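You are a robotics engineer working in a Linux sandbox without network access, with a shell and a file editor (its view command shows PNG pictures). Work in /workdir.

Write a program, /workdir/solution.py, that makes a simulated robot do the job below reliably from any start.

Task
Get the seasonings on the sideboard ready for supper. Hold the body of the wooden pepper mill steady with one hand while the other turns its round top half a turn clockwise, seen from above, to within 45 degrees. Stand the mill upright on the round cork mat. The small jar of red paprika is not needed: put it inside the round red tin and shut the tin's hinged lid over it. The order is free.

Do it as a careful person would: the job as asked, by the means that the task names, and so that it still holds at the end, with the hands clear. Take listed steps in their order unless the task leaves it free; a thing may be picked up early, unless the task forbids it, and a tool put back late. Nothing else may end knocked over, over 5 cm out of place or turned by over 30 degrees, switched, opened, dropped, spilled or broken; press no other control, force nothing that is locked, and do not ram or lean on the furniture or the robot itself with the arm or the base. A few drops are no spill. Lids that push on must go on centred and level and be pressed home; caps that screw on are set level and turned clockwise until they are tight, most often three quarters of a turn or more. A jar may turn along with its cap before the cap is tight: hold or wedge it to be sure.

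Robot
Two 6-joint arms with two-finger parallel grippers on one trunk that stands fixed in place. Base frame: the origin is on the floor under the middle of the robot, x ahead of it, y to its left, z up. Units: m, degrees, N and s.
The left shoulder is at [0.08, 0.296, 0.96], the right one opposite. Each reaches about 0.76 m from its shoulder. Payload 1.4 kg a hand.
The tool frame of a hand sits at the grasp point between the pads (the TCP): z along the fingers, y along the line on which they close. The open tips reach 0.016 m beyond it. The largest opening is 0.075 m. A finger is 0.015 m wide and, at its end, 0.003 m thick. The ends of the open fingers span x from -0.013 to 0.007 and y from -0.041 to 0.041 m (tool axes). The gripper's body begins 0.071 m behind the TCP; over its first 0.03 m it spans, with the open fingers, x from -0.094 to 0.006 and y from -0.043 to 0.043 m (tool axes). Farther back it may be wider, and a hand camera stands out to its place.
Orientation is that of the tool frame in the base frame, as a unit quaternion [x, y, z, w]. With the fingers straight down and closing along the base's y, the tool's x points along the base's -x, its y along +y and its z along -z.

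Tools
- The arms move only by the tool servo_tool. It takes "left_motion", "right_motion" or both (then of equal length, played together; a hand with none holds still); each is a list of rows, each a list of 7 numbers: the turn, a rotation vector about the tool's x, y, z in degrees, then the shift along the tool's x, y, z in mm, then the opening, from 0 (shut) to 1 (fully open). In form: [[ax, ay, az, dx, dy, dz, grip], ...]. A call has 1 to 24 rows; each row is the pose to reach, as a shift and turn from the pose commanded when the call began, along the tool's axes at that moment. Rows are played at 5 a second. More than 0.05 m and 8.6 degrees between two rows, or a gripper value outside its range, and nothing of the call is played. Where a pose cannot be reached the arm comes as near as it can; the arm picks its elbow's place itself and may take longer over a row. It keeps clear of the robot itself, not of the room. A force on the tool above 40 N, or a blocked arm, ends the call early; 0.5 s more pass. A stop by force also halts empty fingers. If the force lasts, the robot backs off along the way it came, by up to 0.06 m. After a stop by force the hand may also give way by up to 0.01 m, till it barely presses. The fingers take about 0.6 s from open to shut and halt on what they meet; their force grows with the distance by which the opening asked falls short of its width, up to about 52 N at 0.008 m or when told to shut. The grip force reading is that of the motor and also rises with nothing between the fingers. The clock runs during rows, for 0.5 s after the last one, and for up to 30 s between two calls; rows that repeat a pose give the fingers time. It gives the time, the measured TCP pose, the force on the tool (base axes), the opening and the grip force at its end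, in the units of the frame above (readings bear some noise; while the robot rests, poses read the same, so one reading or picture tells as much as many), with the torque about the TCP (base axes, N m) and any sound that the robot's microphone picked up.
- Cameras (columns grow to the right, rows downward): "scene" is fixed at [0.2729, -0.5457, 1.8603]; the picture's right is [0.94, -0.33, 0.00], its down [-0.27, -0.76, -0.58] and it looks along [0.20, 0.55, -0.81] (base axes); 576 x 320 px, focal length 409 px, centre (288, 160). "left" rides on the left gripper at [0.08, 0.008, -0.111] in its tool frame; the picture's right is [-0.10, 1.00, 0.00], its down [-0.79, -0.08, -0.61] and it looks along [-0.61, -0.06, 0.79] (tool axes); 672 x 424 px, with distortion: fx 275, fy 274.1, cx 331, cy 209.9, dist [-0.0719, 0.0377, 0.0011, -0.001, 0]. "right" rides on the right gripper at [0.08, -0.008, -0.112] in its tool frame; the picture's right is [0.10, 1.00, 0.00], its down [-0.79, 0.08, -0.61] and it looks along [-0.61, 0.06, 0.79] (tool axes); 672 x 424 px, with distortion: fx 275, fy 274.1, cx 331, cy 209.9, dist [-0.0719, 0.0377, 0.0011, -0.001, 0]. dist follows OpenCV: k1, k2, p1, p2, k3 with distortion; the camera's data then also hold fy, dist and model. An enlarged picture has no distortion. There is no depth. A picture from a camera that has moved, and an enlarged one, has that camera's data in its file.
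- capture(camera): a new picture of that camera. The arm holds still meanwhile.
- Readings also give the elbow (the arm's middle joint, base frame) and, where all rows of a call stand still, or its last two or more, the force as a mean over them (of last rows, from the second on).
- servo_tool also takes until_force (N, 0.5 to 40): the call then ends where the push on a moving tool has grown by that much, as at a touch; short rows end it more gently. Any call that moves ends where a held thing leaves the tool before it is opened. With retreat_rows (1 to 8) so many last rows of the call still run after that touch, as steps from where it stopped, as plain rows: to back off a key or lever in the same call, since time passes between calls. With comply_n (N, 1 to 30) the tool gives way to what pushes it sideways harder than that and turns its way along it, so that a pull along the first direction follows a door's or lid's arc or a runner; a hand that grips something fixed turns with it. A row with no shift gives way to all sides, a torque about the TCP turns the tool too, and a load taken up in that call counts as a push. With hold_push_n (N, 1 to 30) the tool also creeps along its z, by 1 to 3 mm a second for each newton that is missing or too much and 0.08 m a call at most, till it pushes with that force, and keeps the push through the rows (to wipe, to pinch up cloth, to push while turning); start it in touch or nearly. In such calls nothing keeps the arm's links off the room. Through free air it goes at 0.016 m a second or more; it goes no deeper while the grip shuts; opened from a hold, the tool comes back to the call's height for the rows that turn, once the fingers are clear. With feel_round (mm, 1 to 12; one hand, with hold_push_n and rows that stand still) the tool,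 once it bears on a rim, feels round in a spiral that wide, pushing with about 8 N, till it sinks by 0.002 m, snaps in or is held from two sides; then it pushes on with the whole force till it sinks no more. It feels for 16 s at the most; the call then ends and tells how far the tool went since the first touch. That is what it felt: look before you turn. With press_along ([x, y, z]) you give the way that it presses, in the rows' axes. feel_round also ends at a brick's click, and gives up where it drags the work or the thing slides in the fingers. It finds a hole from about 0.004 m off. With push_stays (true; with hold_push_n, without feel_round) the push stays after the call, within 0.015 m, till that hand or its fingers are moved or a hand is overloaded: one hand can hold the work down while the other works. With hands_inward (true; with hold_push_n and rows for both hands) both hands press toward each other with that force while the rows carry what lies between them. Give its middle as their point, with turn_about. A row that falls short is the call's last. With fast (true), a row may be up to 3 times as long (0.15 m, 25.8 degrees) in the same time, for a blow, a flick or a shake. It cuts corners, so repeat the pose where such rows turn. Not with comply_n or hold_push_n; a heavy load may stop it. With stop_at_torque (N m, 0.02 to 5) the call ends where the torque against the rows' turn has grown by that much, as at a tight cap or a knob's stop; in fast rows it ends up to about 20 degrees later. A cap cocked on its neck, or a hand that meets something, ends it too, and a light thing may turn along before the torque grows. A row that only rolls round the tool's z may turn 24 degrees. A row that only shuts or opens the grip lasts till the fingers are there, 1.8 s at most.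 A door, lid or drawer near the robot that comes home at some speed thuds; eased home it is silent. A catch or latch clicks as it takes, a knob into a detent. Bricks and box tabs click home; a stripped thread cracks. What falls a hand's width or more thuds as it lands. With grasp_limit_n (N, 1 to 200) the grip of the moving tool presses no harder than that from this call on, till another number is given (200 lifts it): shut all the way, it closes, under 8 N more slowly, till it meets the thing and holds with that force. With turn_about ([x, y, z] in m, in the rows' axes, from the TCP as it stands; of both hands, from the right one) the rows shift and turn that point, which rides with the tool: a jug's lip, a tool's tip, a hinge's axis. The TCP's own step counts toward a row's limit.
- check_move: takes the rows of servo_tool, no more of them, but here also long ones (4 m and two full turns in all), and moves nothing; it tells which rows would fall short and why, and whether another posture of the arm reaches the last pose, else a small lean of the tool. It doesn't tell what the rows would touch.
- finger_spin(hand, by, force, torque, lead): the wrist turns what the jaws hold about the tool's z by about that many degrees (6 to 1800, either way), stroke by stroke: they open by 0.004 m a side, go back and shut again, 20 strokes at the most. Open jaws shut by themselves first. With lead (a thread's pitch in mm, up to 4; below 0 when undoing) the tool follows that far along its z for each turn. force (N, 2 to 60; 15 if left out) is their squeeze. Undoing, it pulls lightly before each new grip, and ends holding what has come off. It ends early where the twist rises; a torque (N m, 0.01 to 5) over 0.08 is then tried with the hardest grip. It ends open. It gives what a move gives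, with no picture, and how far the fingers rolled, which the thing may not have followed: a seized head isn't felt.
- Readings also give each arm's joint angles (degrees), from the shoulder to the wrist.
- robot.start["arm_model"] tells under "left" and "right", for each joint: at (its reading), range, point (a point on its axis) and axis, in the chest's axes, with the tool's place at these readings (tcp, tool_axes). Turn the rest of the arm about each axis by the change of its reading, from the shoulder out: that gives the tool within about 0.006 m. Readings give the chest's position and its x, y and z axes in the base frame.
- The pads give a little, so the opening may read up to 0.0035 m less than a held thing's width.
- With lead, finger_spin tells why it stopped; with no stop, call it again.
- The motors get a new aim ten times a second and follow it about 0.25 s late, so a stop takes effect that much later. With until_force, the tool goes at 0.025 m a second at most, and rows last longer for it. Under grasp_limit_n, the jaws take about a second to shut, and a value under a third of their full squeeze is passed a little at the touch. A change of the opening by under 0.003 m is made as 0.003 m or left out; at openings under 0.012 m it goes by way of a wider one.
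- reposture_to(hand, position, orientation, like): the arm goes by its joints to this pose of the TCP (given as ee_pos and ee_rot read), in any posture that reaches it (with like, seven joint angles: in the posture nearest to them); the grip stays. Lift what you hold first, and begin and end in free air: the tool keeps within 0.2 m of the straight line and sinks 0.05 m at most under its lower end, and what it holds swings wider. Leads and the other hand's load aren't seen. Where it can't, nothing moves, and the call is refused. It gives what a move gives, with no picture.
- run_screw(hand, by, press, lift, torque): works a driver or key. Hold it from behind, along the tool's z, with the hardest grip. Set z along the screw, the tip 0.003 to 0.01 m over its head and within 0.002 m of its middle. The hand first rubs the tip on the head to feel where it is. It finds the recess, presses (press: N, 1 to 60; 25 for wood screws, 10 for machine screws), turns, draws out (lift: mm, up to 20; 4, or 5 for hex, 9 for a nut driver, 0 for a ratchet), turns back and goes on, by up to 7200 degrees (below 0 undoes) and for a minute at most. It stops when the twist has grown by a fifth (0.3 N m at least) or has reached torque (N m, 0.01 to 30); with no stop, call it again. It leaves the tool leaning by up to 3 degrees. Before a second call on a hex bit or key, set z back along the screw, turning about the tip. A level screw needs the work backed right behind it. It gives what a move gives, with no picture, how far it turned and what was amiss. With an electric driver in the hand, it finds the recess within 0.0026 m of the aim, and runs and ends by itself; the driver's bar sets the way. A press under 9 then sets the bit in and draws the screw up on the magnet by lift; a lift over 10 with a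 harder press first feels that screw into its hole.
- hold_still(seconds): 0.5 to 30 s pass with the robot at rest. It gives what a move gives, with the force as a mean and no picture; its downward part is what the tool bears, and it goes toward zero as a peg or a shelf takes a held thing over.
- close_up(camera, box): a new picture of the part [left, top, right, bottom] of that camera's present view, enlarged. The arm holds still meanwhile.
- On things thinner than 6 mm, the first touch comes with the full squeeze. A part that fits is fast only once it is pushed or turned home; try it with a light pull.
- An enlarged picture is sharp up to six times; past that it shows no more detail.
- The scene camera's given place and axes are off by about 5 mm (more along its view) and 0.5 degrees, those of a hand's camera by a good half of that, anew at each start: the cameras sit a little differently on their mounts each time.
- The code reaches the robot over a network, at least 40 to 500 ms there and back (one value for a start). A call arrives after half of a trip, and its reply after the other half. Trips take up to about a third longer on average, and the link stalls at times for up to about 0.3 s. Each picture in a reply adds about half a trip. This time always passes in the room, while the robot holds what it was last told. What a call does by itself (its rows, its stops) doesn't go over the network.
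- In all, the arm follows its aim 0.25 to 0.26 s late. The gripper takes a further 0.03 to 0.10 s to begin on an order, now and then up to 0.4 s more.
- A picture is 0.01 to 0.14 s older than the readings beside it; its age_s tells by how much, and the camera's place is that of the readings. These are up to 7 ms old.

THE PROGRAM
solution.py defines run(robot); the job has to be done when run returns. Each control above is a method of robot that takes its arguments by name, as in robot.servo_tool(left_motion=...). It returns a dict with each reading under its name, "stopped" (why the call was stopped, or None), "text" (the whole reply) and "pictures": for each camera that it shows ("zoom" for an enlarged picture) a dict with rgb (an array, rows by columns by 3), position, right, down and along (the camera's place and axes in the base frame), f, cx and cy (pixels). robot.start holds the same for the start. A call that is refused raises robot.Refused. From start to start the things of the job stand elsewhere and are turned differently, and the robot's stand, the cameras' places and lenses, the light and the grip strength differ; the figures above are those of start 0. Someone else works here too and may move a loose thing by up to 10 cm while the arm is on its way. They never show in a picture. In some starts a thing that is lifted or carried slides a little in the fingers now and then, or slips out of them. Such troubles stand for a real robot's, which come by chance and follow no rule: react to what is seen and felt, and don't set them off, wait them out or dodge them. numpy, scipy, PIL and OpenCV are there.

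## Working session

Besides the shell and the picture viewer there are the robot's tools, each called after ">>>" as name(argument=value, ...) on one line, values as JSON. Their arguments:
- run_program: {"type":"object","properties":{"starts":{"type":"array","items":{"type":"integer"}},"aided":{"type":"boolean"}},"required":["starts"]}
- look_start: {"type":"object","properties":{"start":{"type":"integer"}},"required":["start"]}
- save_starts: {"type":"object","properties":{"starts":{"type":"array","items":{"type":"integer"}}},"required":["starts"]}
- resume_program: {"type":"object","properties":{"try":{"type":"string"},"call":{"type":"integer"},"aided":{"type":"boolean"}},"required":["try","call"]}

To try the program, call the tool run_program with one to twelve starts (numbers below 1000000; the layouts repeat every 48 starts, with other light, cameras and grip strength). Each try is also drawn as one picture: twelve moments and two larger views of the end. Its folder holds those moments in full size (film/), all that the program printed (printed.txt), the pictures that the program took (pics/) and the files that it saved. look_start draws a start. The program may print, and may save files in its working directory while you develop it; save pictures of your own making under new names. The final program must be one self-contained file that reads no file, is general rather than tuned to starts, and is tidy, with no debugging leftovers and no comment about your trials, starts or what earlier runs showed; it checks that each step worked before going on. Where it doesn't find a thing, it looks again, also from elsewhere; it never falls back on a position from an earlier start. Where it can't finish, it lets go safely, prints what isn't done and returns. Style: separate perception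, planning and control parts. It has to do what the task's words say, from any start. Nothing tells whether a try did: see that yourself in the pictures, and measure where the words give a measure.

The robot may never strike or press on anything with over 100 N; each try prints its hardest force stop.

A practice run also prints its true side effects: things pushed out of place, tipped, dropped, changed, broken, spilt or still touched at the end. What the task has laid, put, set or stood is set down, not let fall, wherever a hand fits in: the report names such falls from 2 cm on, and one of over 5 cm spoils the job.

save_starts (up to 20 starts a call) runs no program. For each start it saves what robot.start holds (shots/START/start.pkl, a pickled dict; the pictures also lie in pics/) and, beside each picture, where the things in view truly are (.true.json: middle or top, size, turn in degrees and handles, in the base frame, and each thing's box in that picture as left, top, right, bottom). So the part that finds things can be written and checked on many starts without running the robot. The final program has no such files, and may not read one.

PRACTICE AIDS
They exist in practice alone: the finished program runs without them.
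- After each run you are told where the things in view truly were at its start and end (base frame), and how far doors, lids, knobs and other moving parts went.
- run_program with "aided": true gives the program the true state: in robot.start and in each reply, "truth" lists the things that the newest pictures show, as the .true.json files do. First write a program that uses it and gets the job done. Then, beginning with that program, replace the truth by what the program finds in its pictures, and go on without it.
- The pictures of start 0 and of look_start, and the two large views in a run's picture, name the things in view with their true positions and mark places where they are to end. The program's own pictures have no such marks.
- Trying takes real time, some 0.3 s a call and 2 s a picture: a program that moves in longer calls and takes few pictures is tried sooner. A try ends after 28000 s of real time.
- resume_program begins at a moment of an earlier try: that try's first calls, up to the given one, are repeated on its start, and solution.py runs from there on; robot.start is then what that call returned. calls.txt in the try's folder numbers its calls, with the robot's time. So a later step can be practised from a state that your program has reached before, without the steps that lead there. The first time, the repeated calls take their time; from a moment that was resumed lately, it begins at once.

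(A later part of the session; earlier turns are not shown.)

```bash
cd /workdir; cat runs/008_start44/solution.py | head -50; python dev/g4.py 008_start44 | cut -c1-150
```

```text
import sys; sys.path.insert(0,'/workdir/dev')
from lib0 import *
def run(robot):
    s=robot.start; cam=s['pictures']['scene']
    T={t['name']:t for t in s['truth']}
    L=H(robot,'left'); R=H(robot,'right'); rec=[]
    L.go(pose([0.3,0.3,1.0],orient(0,90)))
    R.go(pose([0.3,-0.3,1.0],orient(0,90)))
    m=np.array(T['pepper mill']['centre']); j=np.array(T['paprika jar']['centre']); tin=np.array(T['empty biscuits caddy']['centre'])
    def snap(h,p=None,r=0.07):
        c=robot.capture(camera=h.h)['pictures'][h.h]
        rec.append((h.h,h.o,c,'full'))
        if p is not None:
            d=p-c['position'];z=d@c['along'];u,v,k=c['cx']+c['f']*(d@c['right'])/z, c['cy']+c['f']*(d@c['down'])/z, c['f']/z*r
            c=robot.close_up(camera=h.h,box=[float(max(0,u-1.58*k)),float(max(0,v-k)),float(min(671,u+1.58*k)),float(min(423,v+k))])['pictures']['zoom']
            rec.append((h.h,h.o,c,'zoom'))
    def dirv(az): return np.array([np.cos(np.radians(az)),np.sin(np.radians(az)),0])
    L.go(pose([0.38,0.2,1.1],orient(-20,35)))
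    for az,pitch,back,up in [(-20,60,0.12,0.13),(-20,35,0.1,0.08),(-50,35,0.07,0.05),(-50,20,0.06,0.10),(-10,35,0.06,0.04),(-10,10,0.06,0.09),(-20,60,0.12,0.13)]:
        L.go(pose(m-dirv(az)*back+[0,0,up],orient(az,pitch)))
        snap(L,m+[0,0,0.02] if up<0.06 else None,0.075)
    L.go(pose([0.33,0.3,1.1],orient(-20,50)))
    R.go(pose([0.36,-0.25,1.1],orient(20,35)))
    for az,pitch,back,up in [(20,60,0.14,0.13),(20,35,0.12,0.08),(45,35,0.07,0.05),(45,20,0.06,0.10),(10,35,0.06,0.04),(10,10,0.06,0.09),(20,60,0.14,0.13)]:
        R.go(pose(j-dirv(az)*back+[0,0,up],orient(az,pitch)))
        snap(R,j if up<0.06 else None,0.06)
    for p,az,pitch in [([0.38,-0.2,1.08],-10,40),([0.4,-0.3,1.15],0,60),([0.42,-0.38,1.05],30,30)]:
        R.go(pose(p,orient(az,pitch))); snap(R)
    for p,r in [(tin+[0,0,0.07],0.15),(T['cork trivet']['centre'],0.1),(m+[0,0,0.02],0.07),(j,0.07)]:
        rec.append(('scene',R.o,zoom(robot,cam,p,r)['pictures']['zoom'],'zoom'))
    pickle.dump((T,rec),open('rec.pkl','wb'))
left full q 0.84 318 [32. 32. 38. 80. 96. 10.] dTCP [-3.7  9.4 -3.3] rot [ 2.5  1.6 -3.1] tool [ 7.5  7.6 -0.6] [0.  2.4 3.6]
left full q 0.87 317 [ 34.   7.  98.  22. 101.   8.] dTCP [ -3.1   9.6 -10.5] rot [ 4.   1.5 -2.5] tool [12.1  8.   1. ] [0.1 2.8 4.1]
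left full q 0.71 239 [ 20.  16.  92.  20.  66. -18.] dTCP [-1.3  8.9 -8.6] rot [ 2.7  0.5 -2.4] tool [11.4  4.7 -1.3] [1.2 2.3 2.6]
left zoom q 0.63 428 [ 20.  16.  92.  20.  66. -18.] dTCP [-1.4  9.2 -8.5] rot [ 2.7  0.6 -2.5] tool [11.5  4.8 -1.7] [1.3 2.4 2.5]
left full q 0.72 227 [ 18.  12. 100.   2.  61. -12.] dTCP [  0.4   7.6 -12.9] rot [ 3.1 -0.  -1.7] tool [14.   5.2 -0.7] [0.9 2.4 2.5]
left full q 0.79 344 [ 37.  18.  93.  16. 112.  16.] dTCP [-3.1  9.4 -9.9] rot [ 4.2  1.9 -2.5] tool [10.8  8.7  1.7] [-0.1  2.6  4.6]
left zoom q 0.58 371 [ 37.  18.  93.  16. 112.  16.] dTCP [-4.1  9.  -9.1] rot [ 4.3  2.2 -2.1] tool [10.7  8.2  0.4] [-0.4  3.   4.4]
left full q 0.46 255 [ 40.  10. 113. -20. 119.   6.] dTCP [  8.4   2.3 -12.3] rot [5.6 3.1 1.7] tool [10.6  3.7 10.1] [-2.6  4.   4.6]
left full q 0.82 323 [33. 31. 40. 80. 96. 11.] dTCP [-4.7  8.  -3. ] rot [ 2.6  1.7 -3.4] tool [ 7.7  5.9 -1. ] [0.1 2.5 3.9]
right full q 0.35 337 [24. 41. 22. 87. 92.  4.] dTCP [-5.5  6.1 18.2] rot [ 2.8 -6.9 -1.8] tool [ -6.4   7.7 -17.2] [ 0.7 -7.5  1.6]
right full q 0.82 331 [25. 10. 95. 21. 94.  3.] dTCP [-12.8   1.   -1.4] rot [-0.8 -2.  -0.8] tool [ 8.   5.3 -8.7] [ 1.5 -1.6 -0.7]
right full q 0.64 151 [ 14.  25.  80.  23.  65. -18.] dTCP [-1.2  4.   7.9] rot [-0.8 -3.4  1.2] tool [-7.7  3.7 -2.8] [ 0.7 -1.9 -3. ]
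right zoom q 0.11 133 [ 14.  25.  80.  23.  65. -18.] dTCP [-2.1 -0.2 17.9] rot [ 5.  -1.1  0.5] tool [-13.9   1.3 -11.4] [-2.  -4.4  2. ]
right full q nan 0 [ 13.  20.  88.   5.  60. -12.] dTCP [-0. -0.  0.] rot [0. 0. 0.] tool [ 0.  0. -0.] [ 0. -0.  0.]
right full q 0.26 345 [ 28.  24.  84.  17. 104.  10.] dTCP [-3.9  2.3 -5.1] rot [ 4.2  2.  -1.6] tool [6.1 3.  0. ] [-1.2  1.2  4.7]
right zoom q 0.57 283 [ 28.  24.  84.  17. 104.  10.] dTCP [-8.7  5.3 12.4] rot [-0.  -2.  -1.7] tool [ -6.    6.8 -13.2] [ 1.6 -2.   0.6]
right full q 0.68 178 [ 30.  15. 106. -21. 109.   4.] dTCP [-12.8   2.1  11.5] rot [ 0.8 -3.  -1.4] tool [ -9.1   4.3 -14.1] [ 1.3 -3.1  0.5]
right full q 0.90 327 [25. 40. 24. 86. 92.  4.] dTCP [-2.   8.8 25.9] rot [ 1.2 -6.8  0. ] tool [-14.    8.9 -21.7] [ 1.  -6.8 -0.6]
right full q 0.81 305 [ 27. -15. 107.  45. 117.  26.] dTCP [-11.8   4.7   1.6] rot [-0.5 -2.3 -0.7] tool [  6.7   2.6 -10.6] [ 0.6 -2.3  0.4]
right full q 0.92 313 [-0.  7. 59. 84. 90.  0.] dTCP [-7.6  1.3  9. ] rot [-1.7 -3.4 -0.2] tool [  1.9   1.3 -11.7] [ 1.6 -3.4 -0.7]
right full q 0.92 296 [-30.  -8. 111.  35.  42. -40.] dTCP [-9.7 -5.8  5.1] rot [-3.3 -2.5 -0.6] tool [  1.1  -0.3 -12.3] [ 2.6 -0.5 -3.3]
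scene q 0.91 [-2.7  2.8  8.7] [-0.8 -0.3 -0.1]
scene q 0.96 [2.4 8.9 9.6] [-1.1  0.   0. ]
scene q 0.68 [ 25.9   1.2 -13.1] [-0.2  0.5  1.1]
scene q 0.70 [3.  1.4 3.6] [-0.5 -0.  -0.1]
0 [(1.0, 0.0), (1.5, 0.6), (2.0, 0.1), (2.5, 0.6), (3.0, 0.6), (3.5, 0.0), (4.0, -0.4), (4.5, -0.8), (5.0, 0.0), (5.5, 0.6), (6.0, 0.9), (6.5, 1.0), (
1 [(1.0, -0.1), (2.0, -0.1), (2.5, 0.2), (3.0, -0.2), (5.0, 0.2), (5.5, 0.1), (6.0, -0.1), (7.0, 0.1)]
2 [(1.0, -0.1), (2.0, -0.2), (2.5, -0.1), (3.0, -0.0)]
3 [(1.0, -0.0), (2.0, 0.1), (3.0, -0.0), (4.0, -0.0)]
4 []/workdir/dev/fit0.py:91: RuntimeWarning: Mean of empty slice.
  return x,dict(r=r,w=w0,uv=tgt+r[:,None]*n,tgt=tgt,L=L,q=float((w0*(abs(r)<1.2)).mean()))
numpy/_core/_methods.py:144: RuntimeWarning: invalid value encountered in scalar divide
  ret = ret.dtype.type(ret / rcount)
```

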